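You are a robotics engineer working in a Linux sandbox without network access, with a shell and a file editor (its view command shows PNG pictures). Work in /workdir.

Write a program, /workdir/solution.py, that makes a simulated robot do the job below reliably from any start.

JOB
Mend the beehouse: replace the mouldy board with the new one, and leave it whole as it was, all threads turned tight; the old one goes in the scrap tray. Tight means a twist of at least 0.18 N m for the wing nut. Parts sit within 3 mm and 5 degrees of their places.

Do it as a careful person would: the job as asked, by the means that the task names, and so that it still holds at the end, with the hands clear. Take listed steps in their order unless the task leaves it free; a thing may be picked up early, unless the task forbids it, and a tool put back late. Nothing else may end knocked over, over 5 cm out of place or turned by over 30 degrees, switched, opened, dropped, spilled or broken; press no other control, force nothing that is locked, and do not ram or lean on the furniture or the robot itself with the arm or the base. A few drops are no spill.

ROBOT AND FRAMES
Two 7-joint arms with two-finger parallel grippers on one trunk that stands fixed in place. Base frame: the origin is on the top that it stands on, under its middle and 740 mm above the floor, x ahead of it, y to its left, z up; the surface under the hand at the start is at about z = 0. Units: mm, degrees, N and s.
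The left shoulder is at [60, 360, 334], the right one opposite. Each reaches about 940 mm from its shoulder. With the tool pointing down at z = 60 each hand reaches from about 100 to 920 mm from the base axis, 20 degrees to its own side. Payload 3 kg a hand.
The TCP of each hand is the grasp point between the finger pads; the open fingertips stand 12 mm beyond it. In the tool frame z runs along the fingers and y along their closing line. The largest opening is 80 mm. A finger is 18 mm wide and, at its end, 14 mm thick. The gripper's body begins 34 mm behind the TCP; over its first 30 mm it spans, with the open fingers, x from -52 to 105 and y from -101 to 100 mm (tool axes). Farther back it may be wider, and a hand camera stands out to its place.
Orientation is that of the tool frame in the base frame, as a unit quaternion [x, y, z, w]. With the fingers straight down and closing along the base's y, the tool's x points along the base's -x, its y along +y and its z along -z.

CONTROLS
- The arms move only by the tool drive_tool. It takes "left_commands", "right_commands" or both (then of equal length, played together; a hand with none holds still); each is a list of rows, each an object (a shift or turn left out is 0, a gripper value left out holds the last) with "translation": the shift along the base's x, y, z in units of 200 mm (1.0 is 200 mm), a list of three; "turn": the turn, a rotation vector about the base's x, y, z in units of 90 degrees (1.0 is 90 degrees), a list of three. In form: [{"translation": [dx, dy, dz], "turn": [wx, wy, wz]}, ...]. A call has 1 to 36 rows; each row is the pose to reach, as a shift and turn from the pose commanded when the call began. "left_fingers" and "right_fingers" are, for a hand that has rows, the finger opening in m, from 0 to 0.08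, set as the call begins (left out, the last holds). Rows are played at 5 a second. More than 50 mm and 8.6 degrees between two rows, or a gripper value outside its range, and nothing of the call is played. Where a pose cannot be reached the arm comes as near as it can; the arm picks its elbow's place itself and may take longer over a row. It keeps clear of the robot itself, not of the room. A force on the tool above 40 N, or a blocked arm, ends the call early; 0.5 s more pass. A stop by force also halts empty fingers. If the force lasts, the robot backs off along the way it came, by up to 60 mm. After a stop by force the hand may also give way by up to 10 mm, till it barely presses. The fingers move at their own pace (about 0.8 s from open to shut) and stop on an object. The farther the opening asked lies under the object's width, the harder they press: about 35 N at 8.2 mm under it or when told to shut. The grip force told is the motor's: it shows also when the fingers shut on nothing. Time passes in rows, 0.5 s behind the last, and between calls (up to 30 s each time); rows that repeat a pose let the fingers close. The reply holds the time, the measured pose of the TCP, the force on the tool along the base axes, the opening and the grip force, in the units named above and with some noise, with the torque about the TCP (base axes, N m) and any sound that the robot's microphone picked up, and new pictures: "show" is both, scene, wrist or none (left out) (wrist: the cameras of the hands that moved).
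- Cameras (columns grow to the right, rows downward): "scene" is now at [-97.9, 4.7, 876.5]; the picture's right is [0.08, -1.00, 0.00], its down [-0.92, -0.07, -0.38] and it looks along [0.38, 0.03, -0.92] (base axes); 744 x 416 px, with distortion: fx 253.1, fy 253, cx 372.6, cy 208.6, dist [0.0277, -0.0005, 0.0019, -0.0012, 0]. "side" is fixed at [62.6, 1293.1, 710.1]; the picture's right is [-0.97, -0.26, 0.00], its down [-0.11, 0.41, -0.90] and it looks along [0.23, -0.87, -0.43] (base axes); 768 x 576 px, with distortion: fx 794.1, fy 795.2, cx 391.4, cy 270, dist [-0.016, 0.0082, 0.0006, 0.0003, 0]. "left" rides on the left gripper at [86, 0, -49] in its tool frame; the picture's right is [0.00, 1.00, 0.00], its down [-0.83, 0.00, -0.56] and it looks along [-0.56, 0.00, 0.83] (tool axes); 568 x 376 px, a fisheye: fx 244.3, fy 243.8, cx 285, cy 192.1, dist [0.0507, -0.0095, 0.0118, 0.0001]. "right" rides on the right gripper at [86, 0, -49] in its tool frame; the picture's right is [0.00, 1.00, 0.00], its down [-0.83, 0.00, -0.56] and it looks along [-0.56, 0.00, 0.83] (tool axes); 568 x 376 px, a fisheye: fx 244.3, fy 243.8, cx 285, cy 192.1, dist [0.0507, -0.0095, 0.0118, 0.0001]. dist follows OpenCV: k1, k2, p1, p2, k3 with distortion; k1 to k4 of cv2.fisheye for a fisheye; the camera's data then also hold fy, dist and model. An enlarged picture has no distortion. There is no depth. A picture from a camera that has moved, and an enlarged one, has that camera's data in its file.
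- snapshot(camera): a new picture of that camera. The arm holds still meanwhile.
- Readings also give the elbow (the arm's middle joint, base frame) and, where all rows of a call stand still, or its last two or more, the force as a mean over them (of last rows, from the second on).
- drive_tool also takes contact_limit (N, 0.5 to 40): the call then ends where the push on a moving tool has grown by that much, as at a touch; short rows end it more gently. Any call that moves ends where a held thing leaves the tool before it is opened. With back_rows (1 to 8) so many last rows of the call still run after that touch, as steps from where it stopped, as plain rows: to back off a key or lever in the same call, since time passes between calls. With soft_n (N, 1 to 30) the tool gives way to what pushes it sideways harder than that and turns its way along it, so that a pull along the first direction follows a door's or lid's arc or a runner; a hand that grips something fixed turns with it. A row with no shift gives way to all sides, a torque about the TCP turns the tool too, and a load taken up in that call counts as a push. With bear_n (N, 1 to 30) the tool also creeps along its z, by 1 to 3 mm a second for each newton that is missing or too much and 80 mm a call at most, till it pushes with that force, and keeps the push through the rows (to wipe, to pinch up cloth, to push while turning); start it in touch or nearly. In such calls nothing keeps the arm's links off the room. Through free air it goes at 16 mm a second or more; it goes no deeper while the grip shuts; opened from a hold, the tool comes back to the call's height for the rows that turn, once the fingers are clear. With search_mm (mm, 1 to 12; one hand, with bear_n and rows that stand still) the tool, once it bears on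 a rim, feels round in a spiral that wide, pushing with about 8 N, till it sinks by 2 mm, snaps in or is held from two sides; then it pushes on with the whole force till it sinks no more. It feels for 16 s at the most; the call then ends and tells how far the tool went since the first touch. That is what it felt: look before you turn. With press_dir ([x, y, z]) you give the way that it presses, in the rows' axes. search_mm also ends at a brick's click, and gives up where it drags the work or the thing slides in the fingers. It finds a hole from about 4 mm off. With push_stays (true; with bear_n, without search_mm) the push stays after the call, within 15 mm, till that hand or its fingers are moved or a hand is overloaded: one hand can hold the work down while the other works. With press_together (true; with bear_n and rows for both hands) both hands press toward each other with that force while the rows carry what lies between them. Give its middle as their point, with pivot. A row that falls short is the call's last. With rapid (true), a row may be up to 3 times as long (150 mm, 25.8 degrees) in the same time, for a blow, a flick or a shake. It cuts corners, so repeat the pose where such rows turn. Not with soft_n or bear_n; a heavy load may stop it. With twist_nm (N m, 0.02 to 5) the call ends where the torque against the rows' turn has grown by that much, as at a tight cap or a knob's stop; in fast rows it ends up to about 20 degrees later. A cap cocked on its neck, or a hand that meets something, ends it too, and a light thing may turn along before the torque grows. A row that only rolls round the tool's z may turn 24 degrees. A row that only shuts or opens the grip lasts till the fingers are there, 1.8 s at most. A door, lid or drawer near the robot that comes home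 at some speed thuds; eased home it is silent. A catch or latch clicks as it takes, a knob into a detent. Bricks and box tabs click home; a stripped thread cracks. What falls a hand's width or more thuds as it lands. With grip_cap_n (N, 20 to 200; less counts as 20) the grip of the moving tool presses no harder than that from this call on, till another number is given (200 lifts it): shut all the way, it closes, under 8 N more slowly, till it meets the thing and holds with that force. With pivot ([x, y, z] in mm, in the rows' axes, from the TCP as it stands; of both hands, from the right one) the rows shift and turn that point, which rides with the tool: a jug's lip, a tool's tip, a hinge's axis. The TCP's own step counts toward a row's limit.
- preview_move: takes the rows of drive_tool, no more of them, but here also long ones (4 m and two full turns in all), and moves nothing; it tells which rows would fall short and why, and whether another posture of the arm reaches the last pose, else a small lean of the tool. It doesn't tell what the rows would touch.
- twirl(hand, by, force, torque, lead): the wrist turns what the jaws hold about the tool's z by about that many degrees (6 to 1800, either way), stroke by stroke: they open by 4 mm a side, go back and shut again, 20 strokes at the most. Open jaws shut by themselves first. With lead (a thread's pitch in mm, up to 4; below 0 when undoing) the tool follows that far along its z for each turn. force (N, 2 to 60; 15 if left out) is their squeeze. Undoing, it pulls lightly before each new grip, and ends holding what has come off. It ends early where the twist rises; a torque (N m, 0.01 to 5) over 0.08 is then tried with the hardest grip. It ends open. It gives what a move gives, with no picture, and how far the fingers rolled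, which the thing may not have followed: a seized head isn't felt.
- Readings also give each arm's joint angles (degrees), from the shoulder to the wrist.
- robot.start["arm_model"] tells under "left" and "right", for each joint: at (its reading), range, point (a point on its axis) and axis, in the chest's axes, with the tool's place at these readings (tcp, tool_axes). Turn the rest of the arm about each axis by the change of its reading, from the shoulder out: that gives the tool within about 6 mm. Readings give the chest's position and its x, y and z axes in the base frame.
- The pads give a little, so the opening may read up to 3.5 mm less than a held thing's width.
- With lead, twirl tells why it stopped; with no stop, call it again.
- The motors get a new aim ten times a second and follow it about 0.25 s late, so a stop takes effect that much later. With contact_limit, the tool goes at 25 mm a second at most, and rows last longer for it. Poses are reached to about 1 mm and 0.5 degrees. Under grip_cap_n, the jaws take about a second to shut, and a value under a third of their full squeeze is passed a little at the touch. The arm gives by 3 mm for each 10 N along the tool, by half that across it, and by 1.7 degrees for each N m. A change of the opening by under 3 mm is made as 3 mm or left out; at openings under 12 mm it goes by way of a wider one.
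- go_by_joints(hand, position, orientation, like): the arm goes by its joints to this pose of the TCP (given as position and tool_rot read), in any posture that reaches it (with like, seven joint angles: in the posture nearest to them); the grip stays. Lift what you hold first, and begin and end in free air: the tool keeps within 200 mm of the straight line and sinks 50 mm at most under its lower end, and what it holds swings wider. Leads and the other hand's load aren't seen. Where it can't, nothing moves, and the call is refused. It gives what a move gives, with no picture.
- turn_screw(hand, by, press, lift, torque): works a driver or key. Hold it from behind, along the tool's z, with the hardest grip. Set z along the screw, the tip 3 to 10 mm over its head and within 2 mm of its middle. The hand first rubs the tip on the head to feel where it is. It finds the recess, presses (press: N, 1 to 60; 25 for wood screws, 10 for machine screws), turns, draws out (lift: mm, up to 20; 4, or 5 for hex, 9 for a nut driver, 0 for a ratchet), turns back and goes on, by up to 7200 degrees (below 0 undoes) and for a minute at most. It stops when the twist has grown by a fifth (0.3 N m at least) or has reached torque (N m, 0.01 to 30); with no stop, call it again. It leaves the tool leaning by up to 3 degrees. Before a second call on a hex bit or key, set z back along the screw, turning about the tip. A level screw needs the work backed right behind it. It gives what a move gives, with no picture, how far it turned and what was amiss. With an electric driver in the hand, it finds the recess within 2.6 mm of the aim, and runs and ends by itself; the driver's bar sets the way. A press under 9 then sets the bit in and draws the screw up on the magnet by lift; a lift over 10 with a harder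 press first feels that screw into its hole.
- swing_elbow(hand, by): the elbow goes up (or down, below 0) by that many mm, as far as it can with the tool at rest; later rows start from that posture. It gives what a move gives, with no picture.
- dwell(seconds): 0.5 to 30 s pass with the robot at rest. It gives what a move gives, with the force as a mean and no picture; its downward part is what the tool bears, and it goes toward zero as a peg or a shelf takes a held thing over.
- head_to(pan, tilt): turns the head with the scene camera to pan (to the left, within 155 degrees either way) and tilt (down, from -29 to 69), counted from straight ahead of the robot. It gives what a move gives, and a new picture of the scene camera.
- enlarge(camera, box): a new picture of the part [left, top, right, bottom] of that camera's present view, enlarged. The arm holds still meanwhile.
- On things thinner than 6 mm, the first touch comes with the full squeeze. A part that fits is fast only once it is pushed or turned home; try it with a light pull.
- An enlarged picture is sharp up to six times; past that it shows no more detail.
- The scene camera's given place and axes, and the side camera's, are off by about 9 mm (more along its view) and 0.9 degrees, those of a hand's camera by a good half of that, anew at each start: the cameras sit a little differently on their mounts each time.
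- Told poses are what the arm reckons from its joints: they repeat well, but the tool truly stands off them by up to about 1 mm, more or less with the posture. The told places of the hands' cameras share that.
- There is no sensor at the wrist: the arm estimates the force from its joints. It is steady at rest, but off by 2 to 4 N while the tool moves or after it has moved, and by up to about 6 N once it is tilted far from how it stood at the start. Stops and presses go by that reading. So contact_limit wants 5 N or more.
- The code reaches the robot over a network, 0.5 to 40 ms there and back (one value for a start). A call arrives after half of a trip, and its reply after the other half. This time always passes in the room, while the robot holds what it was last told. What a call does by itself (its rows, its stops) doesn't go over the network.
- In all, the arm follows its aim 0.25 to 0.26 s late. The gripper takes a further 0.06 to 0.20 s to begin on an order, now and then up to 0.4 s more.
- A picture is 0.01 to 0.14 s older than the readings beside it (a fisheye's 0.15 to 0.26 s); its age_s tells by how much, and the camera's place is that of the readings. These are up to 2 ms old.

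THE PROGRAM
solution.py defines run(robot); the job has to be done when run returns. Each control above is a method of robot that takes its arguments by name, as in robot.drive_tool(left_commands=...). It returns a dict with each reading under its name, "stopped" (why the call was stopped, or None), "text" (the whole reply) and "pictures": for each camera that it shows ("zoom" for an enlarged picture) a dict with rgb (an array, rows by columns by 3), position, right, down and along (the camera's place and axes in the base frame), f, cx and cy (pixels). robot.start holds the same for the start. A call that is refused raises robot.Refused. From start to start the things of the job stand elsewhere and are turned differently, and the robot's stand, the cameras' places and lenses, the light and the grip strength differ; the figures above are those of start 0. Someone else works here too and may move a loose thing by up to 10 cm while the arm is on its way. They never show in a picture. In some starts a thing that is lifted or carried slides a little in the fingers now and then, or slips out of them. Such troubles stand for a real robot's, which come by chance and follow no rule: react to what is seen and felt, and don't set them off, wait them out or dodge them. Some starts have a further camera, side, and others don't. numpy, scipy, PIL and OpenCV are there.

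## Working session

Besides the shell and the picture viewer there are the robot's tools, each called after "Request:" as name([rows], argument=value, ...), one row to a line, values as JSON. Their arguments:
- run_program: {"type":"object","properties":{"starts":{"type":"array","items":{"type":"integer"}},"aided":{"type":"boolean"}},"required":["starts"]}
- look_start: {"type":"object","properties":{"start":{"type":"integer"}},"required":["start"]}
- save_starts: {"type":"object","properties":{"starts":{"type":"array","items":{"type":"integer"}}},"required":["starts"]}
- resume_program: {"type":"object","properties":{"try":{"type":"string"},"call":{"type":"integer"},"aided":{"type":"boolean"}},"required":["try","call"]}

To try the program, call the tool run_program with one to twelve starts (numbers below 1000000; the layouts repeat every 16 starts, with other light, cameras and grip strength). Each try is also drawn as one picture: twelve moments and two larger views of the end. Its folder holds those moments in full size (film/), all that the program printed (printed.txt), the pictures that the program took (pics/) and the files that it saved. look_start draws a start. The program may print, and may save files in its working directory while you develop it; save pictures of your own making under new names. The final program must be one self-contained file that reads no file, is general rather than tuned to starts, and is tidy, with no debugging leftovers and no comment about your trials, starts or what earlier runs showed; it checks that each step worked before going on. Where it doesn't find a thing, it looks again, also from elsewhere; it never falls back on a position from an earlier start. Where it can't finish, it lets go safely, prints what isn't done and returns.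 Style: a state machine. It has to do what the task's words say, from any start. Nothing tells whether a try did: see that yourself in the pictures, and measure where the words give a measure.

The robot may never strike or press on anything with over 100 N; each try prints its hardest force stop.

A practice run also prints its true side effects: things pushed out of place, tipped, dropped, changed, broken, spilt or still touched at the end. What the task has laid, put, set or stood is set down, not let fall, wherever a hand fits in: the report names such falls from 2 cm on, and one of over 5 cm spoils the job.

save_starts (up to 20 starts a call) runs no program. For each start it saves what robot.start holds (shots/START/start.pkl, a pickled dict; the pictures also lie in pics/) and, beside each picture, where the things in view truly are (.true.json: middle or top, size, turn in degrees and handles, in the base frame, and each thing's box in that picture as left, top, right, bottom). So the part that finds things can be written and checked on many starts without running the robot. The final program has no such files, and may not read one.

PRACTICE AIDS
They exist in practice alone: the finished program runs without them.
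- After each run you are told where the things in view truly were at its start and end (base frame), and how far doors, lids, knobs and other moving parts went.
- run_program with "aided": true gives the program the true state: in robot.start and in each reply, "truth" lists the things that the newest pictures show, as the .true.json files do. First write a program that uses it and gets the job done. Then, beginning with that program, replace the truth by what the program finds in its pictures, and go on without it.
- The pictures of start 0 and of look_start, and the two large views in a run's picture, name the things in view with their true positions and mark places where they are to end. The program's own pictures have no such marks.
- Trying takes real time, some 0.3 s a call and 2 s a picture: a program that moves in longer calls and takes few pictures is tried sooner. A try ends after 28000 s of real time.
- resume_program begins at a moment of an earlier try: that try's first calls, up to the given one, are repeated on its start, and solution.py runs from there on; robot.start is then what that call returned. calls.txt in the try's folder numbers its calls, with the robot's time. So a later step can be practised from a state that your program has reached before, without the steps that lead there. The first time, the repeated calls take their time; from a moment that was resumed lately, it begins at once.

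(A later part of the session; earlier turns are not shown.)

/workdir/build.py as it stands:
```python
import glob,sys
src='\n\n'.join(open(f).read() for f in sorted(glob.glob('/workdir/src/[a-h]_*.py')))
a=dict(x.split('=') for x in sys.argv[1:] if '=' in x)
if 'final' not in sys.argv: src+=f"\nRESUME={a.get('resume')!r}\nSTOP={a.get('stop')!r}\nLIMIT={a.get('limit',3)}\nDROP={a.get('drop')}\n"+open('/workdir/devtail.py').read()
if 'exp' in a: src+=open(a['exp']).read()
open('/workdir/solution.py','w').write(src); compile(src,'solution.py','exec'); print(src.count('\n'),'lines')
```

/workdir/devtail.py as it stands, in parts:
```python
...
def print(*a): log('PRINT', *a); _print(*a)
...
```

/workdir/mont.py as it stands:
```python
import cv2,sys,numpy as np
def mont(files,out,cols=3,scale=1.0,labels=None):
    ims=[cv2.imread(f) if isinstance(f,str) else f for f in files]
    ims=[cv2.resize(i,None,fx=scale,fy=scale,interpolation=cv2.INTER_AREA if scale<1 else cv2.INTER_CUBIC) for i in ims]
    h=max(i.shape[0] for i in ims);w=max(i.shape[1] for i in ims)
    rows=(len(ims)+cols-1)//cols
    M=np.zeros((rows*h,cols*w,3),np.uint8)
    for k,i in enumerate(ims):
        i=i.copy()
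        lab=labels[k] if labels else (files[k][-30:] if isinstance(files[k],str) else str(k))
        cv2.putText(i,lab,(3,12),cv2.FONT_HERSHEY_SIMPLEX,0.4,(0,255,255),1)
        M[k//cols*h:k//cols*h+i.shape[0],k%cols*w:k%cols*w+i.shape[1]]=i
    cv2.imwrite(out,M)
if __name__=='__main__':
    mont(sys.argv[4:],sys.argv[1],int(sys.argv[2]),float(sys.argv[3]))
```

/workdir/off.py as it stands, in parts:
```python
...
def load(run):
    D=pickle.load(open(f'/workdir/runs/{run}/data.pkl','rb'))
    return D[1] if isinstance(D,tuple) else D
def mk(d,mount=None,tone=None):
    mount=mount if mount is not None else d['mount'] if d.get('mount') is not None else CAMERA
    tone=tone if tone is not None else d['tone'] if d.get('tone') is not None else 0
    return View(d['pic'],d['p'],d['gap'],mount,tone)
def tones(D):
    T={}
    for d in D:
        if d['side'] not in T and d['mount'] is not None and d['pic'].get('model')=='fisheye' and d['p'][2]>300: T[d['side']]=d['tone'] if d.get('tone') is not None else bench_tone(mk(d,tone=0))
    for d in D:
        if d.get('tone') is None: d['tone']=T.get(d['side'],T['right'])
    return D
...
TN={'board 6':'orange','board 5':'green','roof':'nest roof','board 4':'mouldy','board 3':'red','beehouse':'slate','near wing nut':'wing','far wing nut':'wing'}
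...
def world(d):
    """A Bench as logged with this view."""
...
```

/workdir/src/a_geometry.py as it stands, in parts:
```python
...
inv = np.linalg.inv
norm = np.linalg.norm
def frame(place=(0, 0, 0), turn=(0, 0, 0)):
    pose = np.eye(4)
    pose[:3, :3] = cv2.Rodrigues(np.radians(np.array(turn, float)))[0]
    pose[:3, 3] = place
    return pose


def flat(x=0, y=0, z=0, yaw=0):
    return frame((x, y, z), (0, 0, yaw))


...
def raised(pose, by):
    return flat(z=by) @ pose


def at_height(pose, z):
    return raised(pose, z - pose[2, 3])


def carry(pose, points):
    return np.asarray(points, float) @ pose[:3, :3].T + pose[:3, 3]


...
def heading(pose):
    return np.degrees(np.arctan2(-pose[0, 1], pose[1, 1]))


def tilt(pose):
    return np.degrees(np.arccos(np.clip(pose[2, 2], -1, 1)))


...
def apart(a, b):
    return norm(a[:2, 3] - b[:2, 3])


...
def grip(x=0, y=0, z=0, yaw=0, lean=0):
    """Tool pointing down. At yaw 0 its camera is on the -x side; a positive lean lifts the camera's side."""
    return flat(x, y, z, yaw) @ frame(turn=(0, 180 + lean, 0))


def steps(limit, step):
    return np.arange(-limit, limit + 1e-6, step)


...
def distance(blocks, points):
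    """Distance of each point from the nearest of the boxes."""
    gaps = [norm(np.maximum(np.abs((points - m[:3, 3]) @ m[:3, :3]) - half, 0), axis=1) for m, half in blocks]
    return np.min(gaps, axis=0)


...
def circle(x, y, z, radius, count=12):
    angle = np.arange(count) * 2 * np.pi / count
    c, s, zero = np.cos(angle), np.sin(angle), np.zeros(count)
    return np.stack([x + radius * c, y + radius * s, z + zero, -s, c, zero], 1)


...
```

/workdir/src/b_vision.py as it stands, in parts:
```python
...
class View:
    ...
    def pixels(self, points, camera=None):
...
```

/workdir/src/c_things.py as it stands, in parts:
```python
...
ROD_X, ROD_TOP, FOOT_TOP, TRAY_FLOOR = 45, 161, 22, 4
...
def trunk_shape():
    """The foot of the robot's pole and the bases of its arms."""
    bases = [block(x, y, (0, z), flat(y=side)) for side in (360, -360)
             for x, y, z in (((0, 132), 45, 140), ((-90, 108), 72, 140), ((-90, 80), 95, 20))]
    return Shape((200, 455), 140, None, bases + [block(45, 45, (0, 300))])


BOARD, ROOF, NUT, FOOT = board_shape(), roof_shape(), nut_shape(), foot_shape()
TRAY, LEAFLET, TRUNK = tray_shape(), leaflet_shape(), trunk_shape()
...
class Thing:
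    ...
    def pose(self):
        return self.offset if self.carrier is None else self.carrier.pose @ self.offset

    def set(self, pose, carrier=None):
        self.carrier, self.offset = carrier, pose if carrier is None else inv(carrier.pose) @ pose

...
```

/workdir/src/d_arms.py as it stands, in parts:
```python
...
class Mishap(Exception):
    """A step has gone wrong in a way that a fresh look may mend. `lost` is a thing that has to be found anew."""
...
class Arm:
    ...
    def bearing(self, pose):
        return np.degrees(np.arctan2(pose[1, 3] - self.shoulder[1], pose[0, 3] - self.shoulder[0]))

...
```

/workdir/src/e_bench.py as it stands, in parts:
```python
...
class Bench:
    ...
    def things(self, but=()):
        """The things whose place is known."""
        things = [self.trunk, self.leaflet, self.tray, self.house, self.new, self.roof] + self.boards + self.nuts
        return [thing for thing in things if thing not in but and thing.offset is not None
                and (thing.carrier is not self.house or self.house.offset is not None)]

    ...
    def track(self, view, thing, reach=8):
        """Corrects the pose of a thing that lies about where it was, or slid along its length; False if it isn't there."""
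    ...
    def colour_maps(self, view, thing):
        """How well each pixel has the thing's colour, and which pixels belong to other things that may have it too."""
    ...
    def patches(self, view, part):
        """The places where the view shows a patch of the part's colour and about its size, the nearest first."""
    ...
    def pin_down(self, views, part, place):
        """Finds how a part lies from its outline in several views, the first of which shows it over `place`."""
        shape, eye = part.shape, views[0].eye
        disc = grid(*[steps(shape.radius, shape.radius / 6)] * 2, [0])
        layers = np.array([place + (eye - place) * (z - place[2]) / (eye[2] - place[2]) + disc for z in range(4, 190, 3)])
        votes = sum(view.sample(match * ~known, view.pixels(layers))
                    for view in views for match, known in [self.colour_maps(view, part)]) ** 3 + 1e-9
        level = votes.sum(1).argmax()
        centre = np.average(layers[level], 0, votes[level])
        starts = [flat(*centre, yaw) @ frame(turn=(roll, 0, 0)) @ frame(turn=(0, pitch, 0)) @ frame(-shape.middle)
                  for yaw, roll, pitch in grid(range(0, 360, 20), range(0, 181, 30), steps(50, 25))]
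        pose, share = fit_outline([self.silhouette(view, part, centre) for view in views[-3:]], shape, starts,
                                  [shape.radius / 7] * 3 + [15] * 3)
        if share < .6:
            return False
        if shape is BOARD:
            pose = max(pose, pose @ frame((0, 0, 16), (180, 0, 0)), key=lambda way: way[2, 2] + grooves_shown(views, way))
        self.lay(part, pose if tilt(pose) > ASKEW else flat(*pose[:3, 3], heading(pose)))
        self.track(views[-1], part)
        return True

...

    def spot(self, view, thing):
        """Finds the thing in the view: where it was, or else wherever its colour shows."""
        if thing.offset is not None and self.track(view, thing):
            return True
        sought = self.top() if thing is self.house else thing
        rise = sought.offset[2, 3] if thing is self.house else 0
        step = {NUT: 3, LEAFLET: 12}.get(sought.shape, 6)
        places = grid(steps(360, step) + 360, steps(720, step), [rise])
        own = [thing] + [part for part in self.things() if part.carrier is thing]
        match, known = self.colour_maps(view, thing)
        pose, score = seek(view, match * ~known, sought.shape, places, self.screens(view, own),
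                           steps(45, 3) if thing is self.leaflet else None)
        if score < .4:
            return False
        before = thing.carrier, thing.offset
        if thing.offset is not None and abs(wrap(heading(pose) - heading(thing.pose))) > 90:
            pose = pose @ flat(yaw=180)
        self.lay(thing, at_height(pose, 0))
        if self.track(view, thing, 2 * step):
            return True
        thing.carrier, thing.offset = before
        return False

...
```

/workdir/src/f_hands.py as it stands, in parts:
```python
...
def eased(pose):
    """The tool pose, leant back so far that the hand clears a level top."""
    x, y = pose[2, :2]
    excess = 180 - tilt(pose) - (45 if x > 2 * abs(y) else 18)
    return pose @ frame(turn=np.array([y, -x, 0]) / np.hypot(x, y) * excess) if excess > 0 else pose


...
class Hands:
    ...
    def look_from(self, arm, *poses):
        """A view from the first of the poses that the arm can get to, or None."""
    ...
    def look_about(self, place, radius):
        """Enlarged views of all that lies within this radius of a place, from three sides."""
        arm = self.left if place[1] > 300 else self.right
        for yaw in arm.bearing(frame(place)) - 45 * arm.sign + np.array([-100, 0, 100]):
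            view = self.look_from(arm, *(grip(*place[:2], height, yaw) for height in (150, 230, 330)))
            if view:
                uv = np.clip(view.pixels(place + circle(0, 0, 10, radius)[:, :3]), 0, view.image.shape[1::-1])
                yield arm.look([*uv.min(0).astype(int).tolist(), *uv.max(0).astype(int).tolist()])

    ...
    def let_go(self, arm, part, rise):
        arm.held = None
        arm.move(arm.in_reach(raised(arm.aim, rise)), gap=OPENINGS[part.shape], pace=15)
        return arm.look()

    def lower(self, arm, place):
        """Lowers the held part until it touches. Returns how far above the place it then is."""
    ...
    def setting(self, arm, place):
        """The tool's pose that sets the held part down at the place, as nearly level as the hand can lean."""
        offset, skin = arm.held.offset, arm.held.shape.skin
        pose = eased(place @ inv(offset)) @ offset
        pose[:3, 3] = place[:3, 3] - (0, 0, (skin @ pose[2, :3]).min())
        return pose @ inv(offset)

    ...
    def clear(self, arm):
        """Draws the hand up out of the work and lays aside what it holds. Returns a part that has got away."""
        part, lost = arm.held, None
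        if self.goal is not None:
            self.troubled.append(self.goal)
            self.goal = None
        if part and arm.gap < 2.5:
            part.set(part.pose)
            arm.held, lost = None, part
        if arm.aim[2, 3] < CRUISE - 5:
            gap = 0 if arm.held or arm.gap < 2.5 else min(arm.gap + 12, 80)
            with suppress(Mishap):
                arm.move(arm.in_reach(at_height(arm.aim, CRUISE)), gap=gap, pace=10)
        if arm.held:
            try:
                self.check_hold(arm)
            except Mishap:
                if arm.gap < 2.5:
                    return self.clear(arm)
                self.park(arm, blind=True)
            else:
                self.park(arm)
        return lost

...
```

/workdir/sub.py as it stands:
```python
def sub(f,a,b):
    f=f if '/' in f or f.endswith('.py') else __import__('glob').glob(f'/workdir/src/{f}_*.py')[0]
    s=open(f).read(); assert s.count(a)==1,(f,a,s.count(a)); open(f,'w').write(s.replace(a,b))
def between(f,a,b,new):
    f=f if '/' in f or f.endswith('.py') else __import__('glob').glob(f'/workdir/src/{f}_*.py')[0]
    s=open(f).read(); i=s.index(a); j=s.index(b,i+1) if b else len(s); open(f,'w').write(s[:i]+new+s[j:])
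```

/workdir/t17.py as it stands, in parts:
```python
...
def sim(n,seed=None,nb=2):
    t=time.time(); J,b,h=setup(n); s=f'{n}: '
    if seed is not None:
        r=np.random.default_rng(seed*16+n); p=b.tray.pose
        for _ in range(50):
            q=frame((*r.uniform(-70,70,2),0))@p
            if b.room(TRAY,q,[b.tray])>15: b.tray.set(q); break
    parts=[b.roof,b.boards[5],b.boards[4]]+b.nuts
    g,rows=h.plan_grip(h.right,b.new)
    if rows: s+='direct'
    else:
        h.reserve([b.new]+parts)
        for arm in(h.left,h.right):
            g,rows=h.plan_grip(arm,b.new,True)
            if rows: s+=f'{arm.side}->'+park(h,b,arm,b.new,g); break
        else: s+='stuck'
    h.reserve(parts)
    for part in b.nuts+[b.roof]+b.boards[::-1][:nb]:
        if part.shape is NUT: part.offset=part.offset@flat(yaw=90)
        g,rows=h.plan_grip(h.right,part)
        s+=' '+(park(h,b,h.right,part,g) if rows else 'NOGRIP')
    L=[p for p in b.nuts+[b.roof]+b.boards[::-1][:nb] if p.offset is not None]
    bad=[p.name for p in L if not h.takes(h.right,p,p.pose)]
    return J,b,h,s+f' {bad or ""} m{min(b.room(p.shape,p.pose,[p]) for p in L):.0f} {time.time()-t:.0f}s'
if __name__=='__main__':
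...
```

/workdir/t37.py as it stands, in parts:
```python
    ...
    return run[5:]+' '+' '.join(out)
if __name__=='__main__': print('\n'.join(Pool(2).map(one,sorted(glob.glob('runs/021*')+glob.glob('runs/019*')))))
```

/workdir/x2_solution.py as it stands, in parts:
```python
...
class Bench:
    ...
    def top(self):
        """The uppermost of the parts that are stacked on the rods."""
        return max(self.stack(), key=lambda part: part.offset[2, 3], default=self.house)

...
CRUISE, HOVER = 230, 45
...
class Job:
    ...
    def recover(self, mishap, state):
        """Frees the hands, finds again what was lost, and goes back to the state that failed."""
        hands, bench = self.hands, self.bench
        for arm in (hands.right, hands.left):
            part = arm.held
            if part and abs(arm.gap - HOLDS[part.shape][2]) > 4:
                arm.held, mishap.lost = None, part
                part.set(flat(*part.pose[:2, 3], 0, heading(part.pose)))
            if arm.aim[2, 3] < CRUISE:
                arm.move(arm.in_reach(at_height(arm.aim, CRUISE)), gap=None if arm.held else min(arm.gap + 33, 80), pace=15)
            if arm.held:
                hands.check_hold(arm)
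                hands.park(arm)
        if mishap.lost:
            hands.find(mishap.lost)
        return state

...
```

View /workdir/v/a.png

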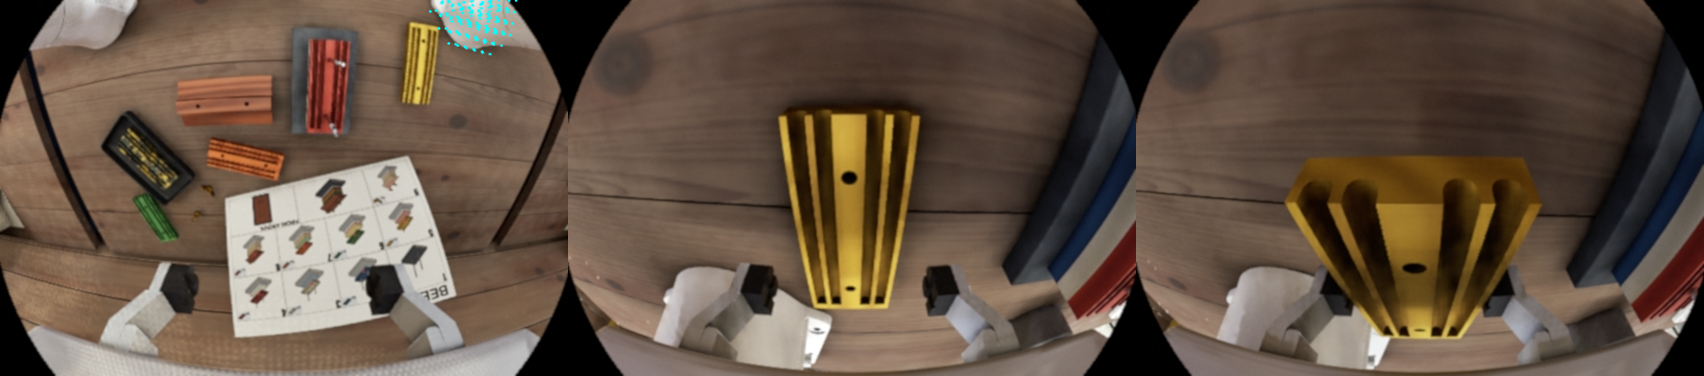

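```bash
cd /workdir && cat > e.py <<'E'
from sub import *
sub('c','((-90, 108), 72, 140)','((-90, 116), 86, 140)')
E
python e.py; python build.py limit=4 drop=2,1,1 stop=scrap
```

```text
1849 lines
```

Request:
run_program(starts=[30,17,20], aided=true)

```text
start 30: the program ran to its end; ended at 54 s after 35 calls; force stops 0; side effects: none; picture: runs/022_start30/film.png
truly, at the start (base frame, mm): blue nest board middle [285.0, 220.0, 30.0], turned -90.0 degrees; white nest board middle [285.0, 220.0, 46.0], turned -90.0 degrees; red nest board middle [285.0, 220.0, 62.0], turned -90.0 degrees; new board middle [289.0, 402.0, 8.0], turned -61.0 degrees; green nest board middle [285.0, 220.0, 94.0], turned -90.0 degrees; orange nest board middle [285.0, 220.0, 110.0], turned -90.0 degrees; nest roof middle [285.0, 220.0, 133.0], turned -90.0 degrees; wing nut middle [240.0, 220.0, 158.0], turned -90.0 degrees; wing nut middle [330.0, 220.0, 158.0], turned -90.0 degrees; mouldy board middle [285.0, 220.0, 78.0], turned -90.0 degrees; scrap tray top [230.0, -160.0, 4.0], turned -105.0 degrees; leaflet middle [549.0, 165.0, 133.0], turned -85.0 degrees; slate foot middle [285.0, 220.0, 81.0], turned -90.0 degrees
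truly, at the end (base frame, mm): blue nest board middle [285.0, 220.0, 30.0], turned -90.0 degrees; white nest board middle [285.0, 220.0, 46.0], turned -90.0 degrees; red nest board middle [285.0, 220.0, 62.0], turned -90.0 degrees; new board middle [403.0, 415.0, 8.0], turned 179.0 degrees; green nest board middle [285.0, 220.0, 94.0], turned -90.0 degrees; orange nest board middle [285.0, 220.0, 110.0], turned -90.0 degrees; nest roof middle [285.0, 220.0, 133.0], turned -90.0 degrees; wing nut middle [240.0, 220.0, 158.0], turned -90.0 degrees; wing nut middle [330.0, 220.0, 158.0], turned -90.0 degrees; mouldy board middle [285.0, 220.0, 78.0], turned -90.0 degrees; scrap tray top [230.0, -160.0, 4.0], turned -105.0 degrees; slate foot middle [285.0, 220.0, 81.0], turned -90.0 degrees; leaflet middle [549.0, 165.0, 133.0], turned -86.0 degrees
DROP new board [341.1 281.3 212.5 -26.2]
Mishap: dropped on purpose
Mishap: the left hand has no free way
Mishap: the left hand has no free way
Mishap: the left hand has no free way
Mishap: the left hand has no free way
Mishap: the left hand has no free way
Not done: the new board is not on the rods; the near wing nut is not known to be tight; the far wing nut is not known to be tight; the mouldy board is not in the tray

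start 17: the program ran to its end; ended at 169 s after 87 calls; force stops 0; side effects: none; picture: runs/022_start17/film.png
truly, at the start (base frame, mm): blue nest board middle [235.0, 170.0, 30.0], turned -90.0 degrees; white nest board middle [235.0, 170.0, 46.0], turned -90.0 degrees; red nest board middle [235.0, 170.0, 62.0], turned -90.0 degrees; new board middle [359.0, 345.0, 8.0], turned 76.0 degrees; green nest board middle [235.0, 170.0, 94.0], turned -90.0 degrees; orange nest board middle [235.0, 170.0, 110.0], turned -90.0 degrees; nest roof middle [235.0, 170.0, 133.0], turned -90.0 degrees; wing nut middle [190.0, 170.0, 158.0], turned -90.0 degrees; wing nut middle [280.0, 170.0, 158.0], turned -90.0 degrees; mouldy board middle [235.0, 170.0, 78.0], turned -90.0 degrees; scrap tray top [295.0, -125.0, 4.0], turned -122.0 degrees; leaflet middle [583.0, 154.0, 133.0], turned -90.0 degrees; scrap tray middle [295.0, -125.0, 14.0], turned -122.0 degrees
truly, at the end (base frame, mm): blue nest board middle [235.0, 169.0, 30.0], turned -90.0 degrees; white nest board middle [235.0, 169.0, 46.0], turned -90.0 degrees; red nest board middle [235.0, 169.0, 62.0], turned -90.0 degrees; new board middle [359.0, 345.0, 8.0], turned 76.0 degrees; green nest board middle [235.0, 169.0, 94.0], turned -90.0 degrees; orange nest board middle [235.0, 169.0, 110.0], turned -90.0 degrees; nest roof middle [235.0, 169.0, 133.0], turned -90.0 degrees; wing nut middle [271.0, 27.0, 7.0], turned -166.0 degrees; wing nut middle [280.0, 169.0, 158.0], turned -90.0 degrees; mouldy board middle [235.0, 169.0, 78.0], turned -90.0 degrees; scrap tray top [295.0, -126.0, 4.0], turned -122.0 degrees; slate foot middle [235.0, 169.0, 81.0], turned -90.0 degrees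; scrap tray middle [295.0, -126.0, 14.0], turned -122.0 degrees; leaflet middle [583.0, 154.0, 133.0], turned -90.0 degrees
DROP near wing nut [237.0 106.2 213.5 -82.1]
Mishap: dropped on purpose
^^^^^^^^^^^^^^^^^^^^^^^^^^^^^^^^^^^^^^^
  File "solution.py", line 1769, in g
    r = f(*a, **k)
  File "solution.py", line 860, in pin_down
    self.track(views[-1], part)
    ~~~~~~~~~~^^^^^^^^^^^^^^^^^
  File "solution.py", line 1770, in g
    if after: after(r, *a, **k)
              ~~~~~^^^^^^^^^^^^
  File "solution.py", line 1788, in <lambda>
    _wrap(Bench, 'track', lambda r, b, v, t, *a: log('   track', t.name, r, ','.join(_S.pop('shares')), _P(t.pose), _true(t)))
                                                                                     ~~~~~~^^^^^^^^^^
KeyError: 'shares'

start 20: the program ran to its end; ended at 405 s after 227 calls; force stops 0; side effects: none; picture: runs/022_start20/film.png
truly, at the start (base frame, mm): blue nest board middle [285.0, 120.0, 30.0], turned -90.0 degrees; white nest board middle [285.0, 120.0, 46.0], turned -90.0 degrees; red nest board middle [285.0, 120.0, 62.0], turned -90.0 degrees; new board middle [218.0, 496.0, 8.0], turned -48.0 degrees; green nest board middle [285.0, 120.0, 94.0], turned -90.0 degrees; orange nest board middle [285.0, 120.0, 110.0], turned -90.0 degrees; nest roof middle [285.0, 120.0, 133.0], turned -90.0 degrees; wing nut middle [240.0, 120.0, 158.0], turned -90.0 degrees; wing nut middle [330.0, 120.0, 158.0], turned -90.0 degrees; mouldy board middle [285.0, 120.0, 78.0], turned -90.0 degrees; scrap tray top [211.0, -167.0, 4.0], turned -107.0 degrees; leaflet middle [572.0, 89.0, 133.0], turned -79.0 degrees
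truly, at the end (base frame, mm): blue nest board middle [285.0, 119.0, 30.0], turned -90.0 degrees; white nest board middle [285.0, 119.0, 46.0], turned -90.0 degrees; red nest board middle [285.0, 119.0, 62.0], turned -90.0 degrees; new board middle [330.0, 296.0, 8.0], turned -105.0 degrees; green nest board middle [405.0, -334.0, 8.0], turned -60.0 degrees; orange nest board middle [419.0, -199.0, 8.0], turned -60.0 degrees; nest roof middle [329.0, -50.0, 15.0], turned 60.0 degrees; wing nut middle [527.0, -285.0, 10.0], turned -145.0 degrees; wing nut middle [570.0, -229.0, 10.0], turned -134.0 degrees; mouldy board middle [285.0, 119.0, 78.0], turned -90.0 degrees; scrap tray top [211.0, -167.0, 4.0], turned -107.0 degrees; slate foot middle [285.0, 119.0, 81.0], turned -90.0 degrees; scrap tray middle [211.0, -167.0, 14.0], turned -107.0 degrees; leaflet middle [572.0, 89.0, 133.0], turned -79.0 degrees
DROP near wing nut [525.1 -290.7 172.1 30.2]
Mishap: dropped on purpose
```

```bash
cd /workdir; L(){ grep -n -A$3 -m1 "$2" runs/$1/log.txt | cut -c1-${4:-170}; }; L 022_start30 "seize left" 32 200; echo; L 022_start17 DROP 26; echo; L 022_start20 DROP 40 | grep -v " r n"
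```

```text
33:> seize left new board 
34-#23 38.7 l n10 [299.7 410.8 61.5] 29 F[-1 -0 3] T0.07 g69.0 j[-16 2 2 167 10 35 5]  
35-   look 6 #24
36-   end 1.09
37-   track new board True 1.00 [288.3 401.5 0.0 28.8] err[-0.7 -0.5 0.0 -0.2] tilt0
38-#25 40.3 l n3 [310.7 412.7 36.2] 29 F[-0 -1 1] T0.03 g69.0 j[-16 9 2 164 12 31 4]  
39-#26 41.8 l n5 [302.3 408.7 16.1] 29 F[1 0 1] T0.08 g69.0 j[-16 14 3 164 14 26 3]  
40-#27 43.1 l n2 [302.4 408.7 16.1] 29 F[1 0 2] T0.06 g57.5 j[-16 14 3 164 14 26 3]  
41-#28 45.2 l n8 [301.9 408.1 61.5] 29 F[-1 -1 -0] T-0.05 g57.5 j[-15 2 2 167 11 35 5]  
42-   look 7 #29
43-   fit [-0.7  0.   0.7] [-0.   0.  -0.2] 0.97
44-   hold new board [ 8.   0.  20.8] err[-0.9 -0.5 0.8 -0.2] tilt0
45-> set_down left 
46-#31 49.2 l n11 [353.1 274.4 229.6] -26 F[-1 -1 0] T-0.09 g57.5 j[1 -20 17 153 2 70 -11]  
47-#32 49.9 l n1 [353.7 275.0 229.7] -26 F[-2 -2 1] T-0.05 g57.5 j[2 -24 16 157 3 65 -12]  
48-DROP new board [341.1 281.3 212.5 -26.2]
49-#33 51.2 l n3 [353.6 275.0 229.7] -26 F[-2 -1 1] T-0.03 g80.0 j[2 -24 16 157 3 65 -12]  
50-#34 52.1 l n2 [353.2 275.3 242.2] -26 F[-2 -1 -1] T-0.13 g80.0 j[2 -26 16 156 3 67 -12]  
51-#35 53.8 l n2 [353.2 275.3 242.1] -26 F[-2 -2 -0] T-0.12 g0.0 j[2 -26 16 156 3 67 -12]  
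52-PRINT Mishap: dropped on purpose
53-== recover at call 35
54-> clear left
55-> trace new board
56-> locate new board
57-PRINT Mishap: the left hand has no free way
58-== recover at call 35
59-> clear left
60-> trace new board
61-> locate new board
62-PRINT Mishap: the left hand has no free way
63-== recover at call 35
64-> clear left
65-> trace new board

86:DROP near wing nut [237.0 106.2 213.5 -82.1]
87-#70 149.8 r n3 [236.5 106.3 229.9] 98 F[1 -0 -1] T-0.03 g80.0 j[43 -0 26 136 0 45 -29]  heard: thud
88-#71 150.8 r n2 [236.4 106.1 241.8] 98 F[-2 -1 -2] T-0.25 g80.0 j[43 -2 26 135 1 46 -30]  
89-#72 152.5 r n2 [236.5 106.2 241.7] 98 F[-2 -1 -2] T-0.23 g0.0 j[43 -2 26 135 1 46 -30]  
90-PRINT Mishap: dropped on purpose
91-== recover at call 72
92-> clear right
93-> trace near wing nut
94-> locate near wing nut
95-#74 154.4 r n6 [254.6 152.8 330.1] 70 F[0 -2 -0] T0.01 g80.0 j[44 7 26 109 -3 75 2]  
96-   look 11 #75
97-   patches [268.1  25.1]
98-#77 157.7 r n12 [267.5 25.3 229.6] 7 F[-0 -2 1] T0.00 g80.0 j[39 -11 23 147 6 44 51]  
99-   look 12 #78
100-   look 13 #79
101-#81 163.1 r n22 [268.2 25.7 150.1] 107 F[-2 -2 -1] T0.00 g80.0 j[51 1 11 149 0 30 -45]  
102-   look 14 #82
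103-   look 15 #83
104-#85 168.6 r n21 [268.1 24.6 230.3] -153 F[-1 -2 1] T-0.03 g80.0 j[65 -10 -4 147 -1 44 -145]  
105-   look 16 #86
106-   look 17 #87
107-   outline 3 [271.9 19.5 15.2 17.8] tilt125 0.80
108-   outline 1 [271.9 19.2 14.1 18.4] tilt125 0.88
109-Traceback (most recent call last):
110-  File "solution.py", line 1845, in run
111-    job.run()
112-    ~~~~~~~^^

106:DROP near wing nut [525.1 -290.7 172.1 30.2]
110-PRINT Mishap: dropped on purpose
111-== recover at call 83
112-> clear right
114-> trace near wing nut
115-> locate near wing nut
117-   look 13 #87
118-   patches [ 526.1 -292.4]
120-   look 14 #90
121-   look 15 #91
123-   look 16 #94
124-   look 17 #95
126-   look 18 #98
127-   look 19 #99
128-   outline 3 [524.2 -290.2 5.3 33.0] tilt4 0.78
129-   track near wing nut False 0.50 [524.2 -290.2 5.3 33.0] err[-0.8 -0.2 5.3 0.0] tilt0
130-   PIN near wing nut True [524.2 -290.2 5.3 33.0] tilt0 err[-0.8 -0.2 5.3 0.0] tilt0
131-> relay near wing nut
132-> seize right near wing nut 
134-   look 20 #103
135-   track near wing nut True 0.70 [523.2 -294.5 5.3 34.4] err[-1.8 -4.5 5.3 1.4] tilt0
140-   look 21 #108
141-   hold near wing nut [ 0.  -0.  13.9] err[-2.0 -4.7 6.3 -5.3] tilt1
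142-> set_down right 
144-   look 22 #111
145-   hold near wing nut [ 0.  -0.  13.9] err[-2.9 -4.8 5.4 -5.8] tilt1
```

```bash
cd /workdir && cat > t38.py <<'E'
from off import *
def strip(run,ks,name,pose=None,R=34,size=255):
    D=tones(load(run)); top=[];bot=[]
    for k in ks:
        d=D[k]; v=mk(d); b=world(d); part=next(t for t in b.things() if t.name==name); c=carry(pose,part.shape.middle)
        u=v.pixels(c[None])[0]; r=int(v.picture['f']*R/norm(v.eye-c)); s=size/(2*r)
        M=np.float32([[s,0,size/2-s*u[0]],[0,s,size/2-s*u[1]]]); w=lambda im:cv2.warpAffine(im,M,(size,size),flags=cv2.INTER_CUBIC)
        m,kn=b.colour_maps(v,part); im=w(np.dstack([(m*255).astype(np.uint8)]*2+[np.maximum(m*255,kn*110).astype(np.uint8)]))
        for q in v.pixels(carry(pose,part.shape.skin)): cv2.circle(im,tuple((M@[*q,1]).astype(int)),1,(255,128,0),-1)
        top.append(w(v.picture['rgb'][...,::-1].copy())); bot.append(im)
    return np.vstack([np.hstack(top),np.hstack(bot)])
def redo(run,k0,ks,name):
    D=tones(load(run)); b=world(D[k0]); part=next(t for t in b.things() if t.name==name); part.set(flat(*part.pose[:2,3]))
    V=[mk(D[k]) for k in(k0,*ks)]; pl=b.patches(V[0],part); t=time.time(); ok=b.pin_down(V,part,pl[0])
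    tr=min((t for t in D[ks[-1]]['truth'] if t['name'].startswith(TN.get(name,name))),key=lambda t:norm(np.array(t['centre'])-carry(part.pose,part.shape.middle)))
    print(run,name,ok,carry(part.pose,part.shape.middle),f'tilt {tilt(part.pose):.0f} head {heading(part.pose):.0f} truth',tr['centre'],tr['tilt'],tr['yaw'],f'{time.time()-t:.0f}s'); return part.pose
if __name__=='__main__':
    ims=[]
    for run,k0,ks in(('022_start17',11,(13,15,17)),('022_start20',13,(15,17,19))):
        p=redo(run,k0,ks,'near wing nut'); ims.append(strip(run,ks,'near wing nut',p))
    cv2.imwrite('v/a.png',np.hstack(ims))
E
cat > e.py <<'E'
from sub import *
between('e','        self.lay(part, pose if tilt','    def spot','''        pose = pose if tilt(pose) > ASKEW else flat(*pose[:3, 3], heading(pose))
        self.lay(part, raised(pose, -self.fall(part, pose)))
        self.track(views[-1], part)
        return True

    def fall(self, part, pose):
        """How far a part at this pose is above the bench top, or above what else lies under its lowest points."""
        skin = carry(pose, part.shape.skin)
        bottom, blocks = skin[:, 2].min(), [box for thing in self.things([part]) for box in thing.blocks()]
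        feet = skin[skin[:, 2] < bottom + 3]
        return next((drop for drop in np.arange(-3, bottom - 1, .5) if distance(blocks, feet - (0, 0, drop)).min() < .3), bottom)

    def lay(self, thing, pose):
        """Notes a loose thing at a pose, or on the tray's floor if that is about where it is."""
        thing.set(pose)
        if thing is not self.tray and self.tray.offset is not None and tilt(pose) < ASKEW and pose[2, 3] < 2 * TRAY_FLOOR:
            if (np.abs(carry(inv(self.tray.pose), pose[:3, 3])[:2]) < TRAY.half).all():
                thing.set(at_height(pose, TRAY_FLOOR), self.tray)

''')
sub('f','''            part.set(part.pose)
            arm.held, lost''','''            part.set(flat(*part.pose[:2, 3], 0, heading(part.pose)))
            arm.held, lost''')
sub('f','''        for yaw in arm.bearing(frame(place)) - 45 * arm.sign + np.array([-100, 0, 100]):
            view = self.look_from(arm, *(grip(*place[:2], height, yaw) for height in (150, 230, 330)))''','''        heights = (150, CRUISE, 330)[apart(frame(place), self.bench.house.pose) < 130:]
        for yaw in arm.bearing(frame(place)) - 45 * arm.sign + np.array([-100, 0, 100]):
            view = self.look_from(arm, *(grip(*place[:2], height, yaw) for height in heights))''')
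sub('f','[apart(frame(place), self.bench.house.pose) < 130:]','[int(apart(frame(place), self.bench.house.pose) < 130):]')
sub('devtail.py',"_S.pop('shares'))","_S.pop('shares', []))")
E
python e.py; python t38.py
```

```text
022_start17 near wing nut True [270.14  27.21   8.31] tilt 125 head 18 truth [271.0, 27.0, 7.0] 120 -166.0 6s
022_start20 near wing nut True [ 524.16 -290.8    10.  ] tilt 0 head 33 truth [525.0, -290.0, 10.0] 0 -147.0 6s
```

View /workdir/v/a.png

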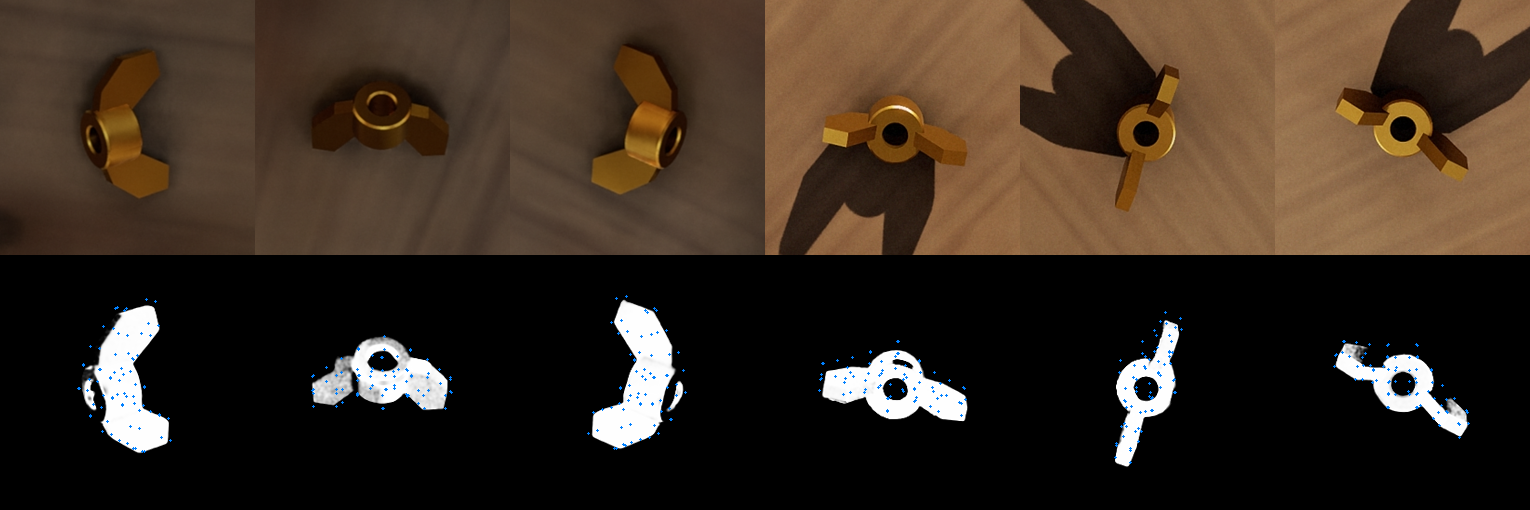

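```bash
cd /workdir && cat > e.py <<'E'
from sub import *
between('f','    def setting','        pose[:3, 3] = place','''    def setting(self, arm, place):
        """The tool's pose that sets the held part down at the place, as nearly level as the hand can lean.

        A nut that would not rock onto its base from there is laid on the side of its hub, for a better grip next time.
        """
        offset, skin = arm.held.offset, arm.held.shape.skin
        goal = eased(place @ inv(offset))
        pose = goal @ offset
        if arm.held.shape is NUT and tilt(pose) > 37:
            poses = (eased(goal @ frame(turn=(0, lean, 0))) @ offset for lean in steps(63, 3))
            pose = min(poses, key=lambda way: abs(tilt(way) - 86))
''')
between('f','        if self.lower(arm, self.setting','    def places','''        pose = self.setting(arm, place) @ part.offset
        if self.lower(arm, pose) > 9 and not blind:
            raise Mishap(f'something lies under the {part.name}')
        part.set(place, carrier)
        view = self.let_go(arm, part, HOVER)
        if tilt(pose) < ASKEW and not self.bench.spot(view, part):
            raise Mishap(f'the {part.name} does not lie where it was put', part)

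''')
E
python e.py; python build.py limit=5 drop=3,.25,.2
```

```text
1865 lines
```

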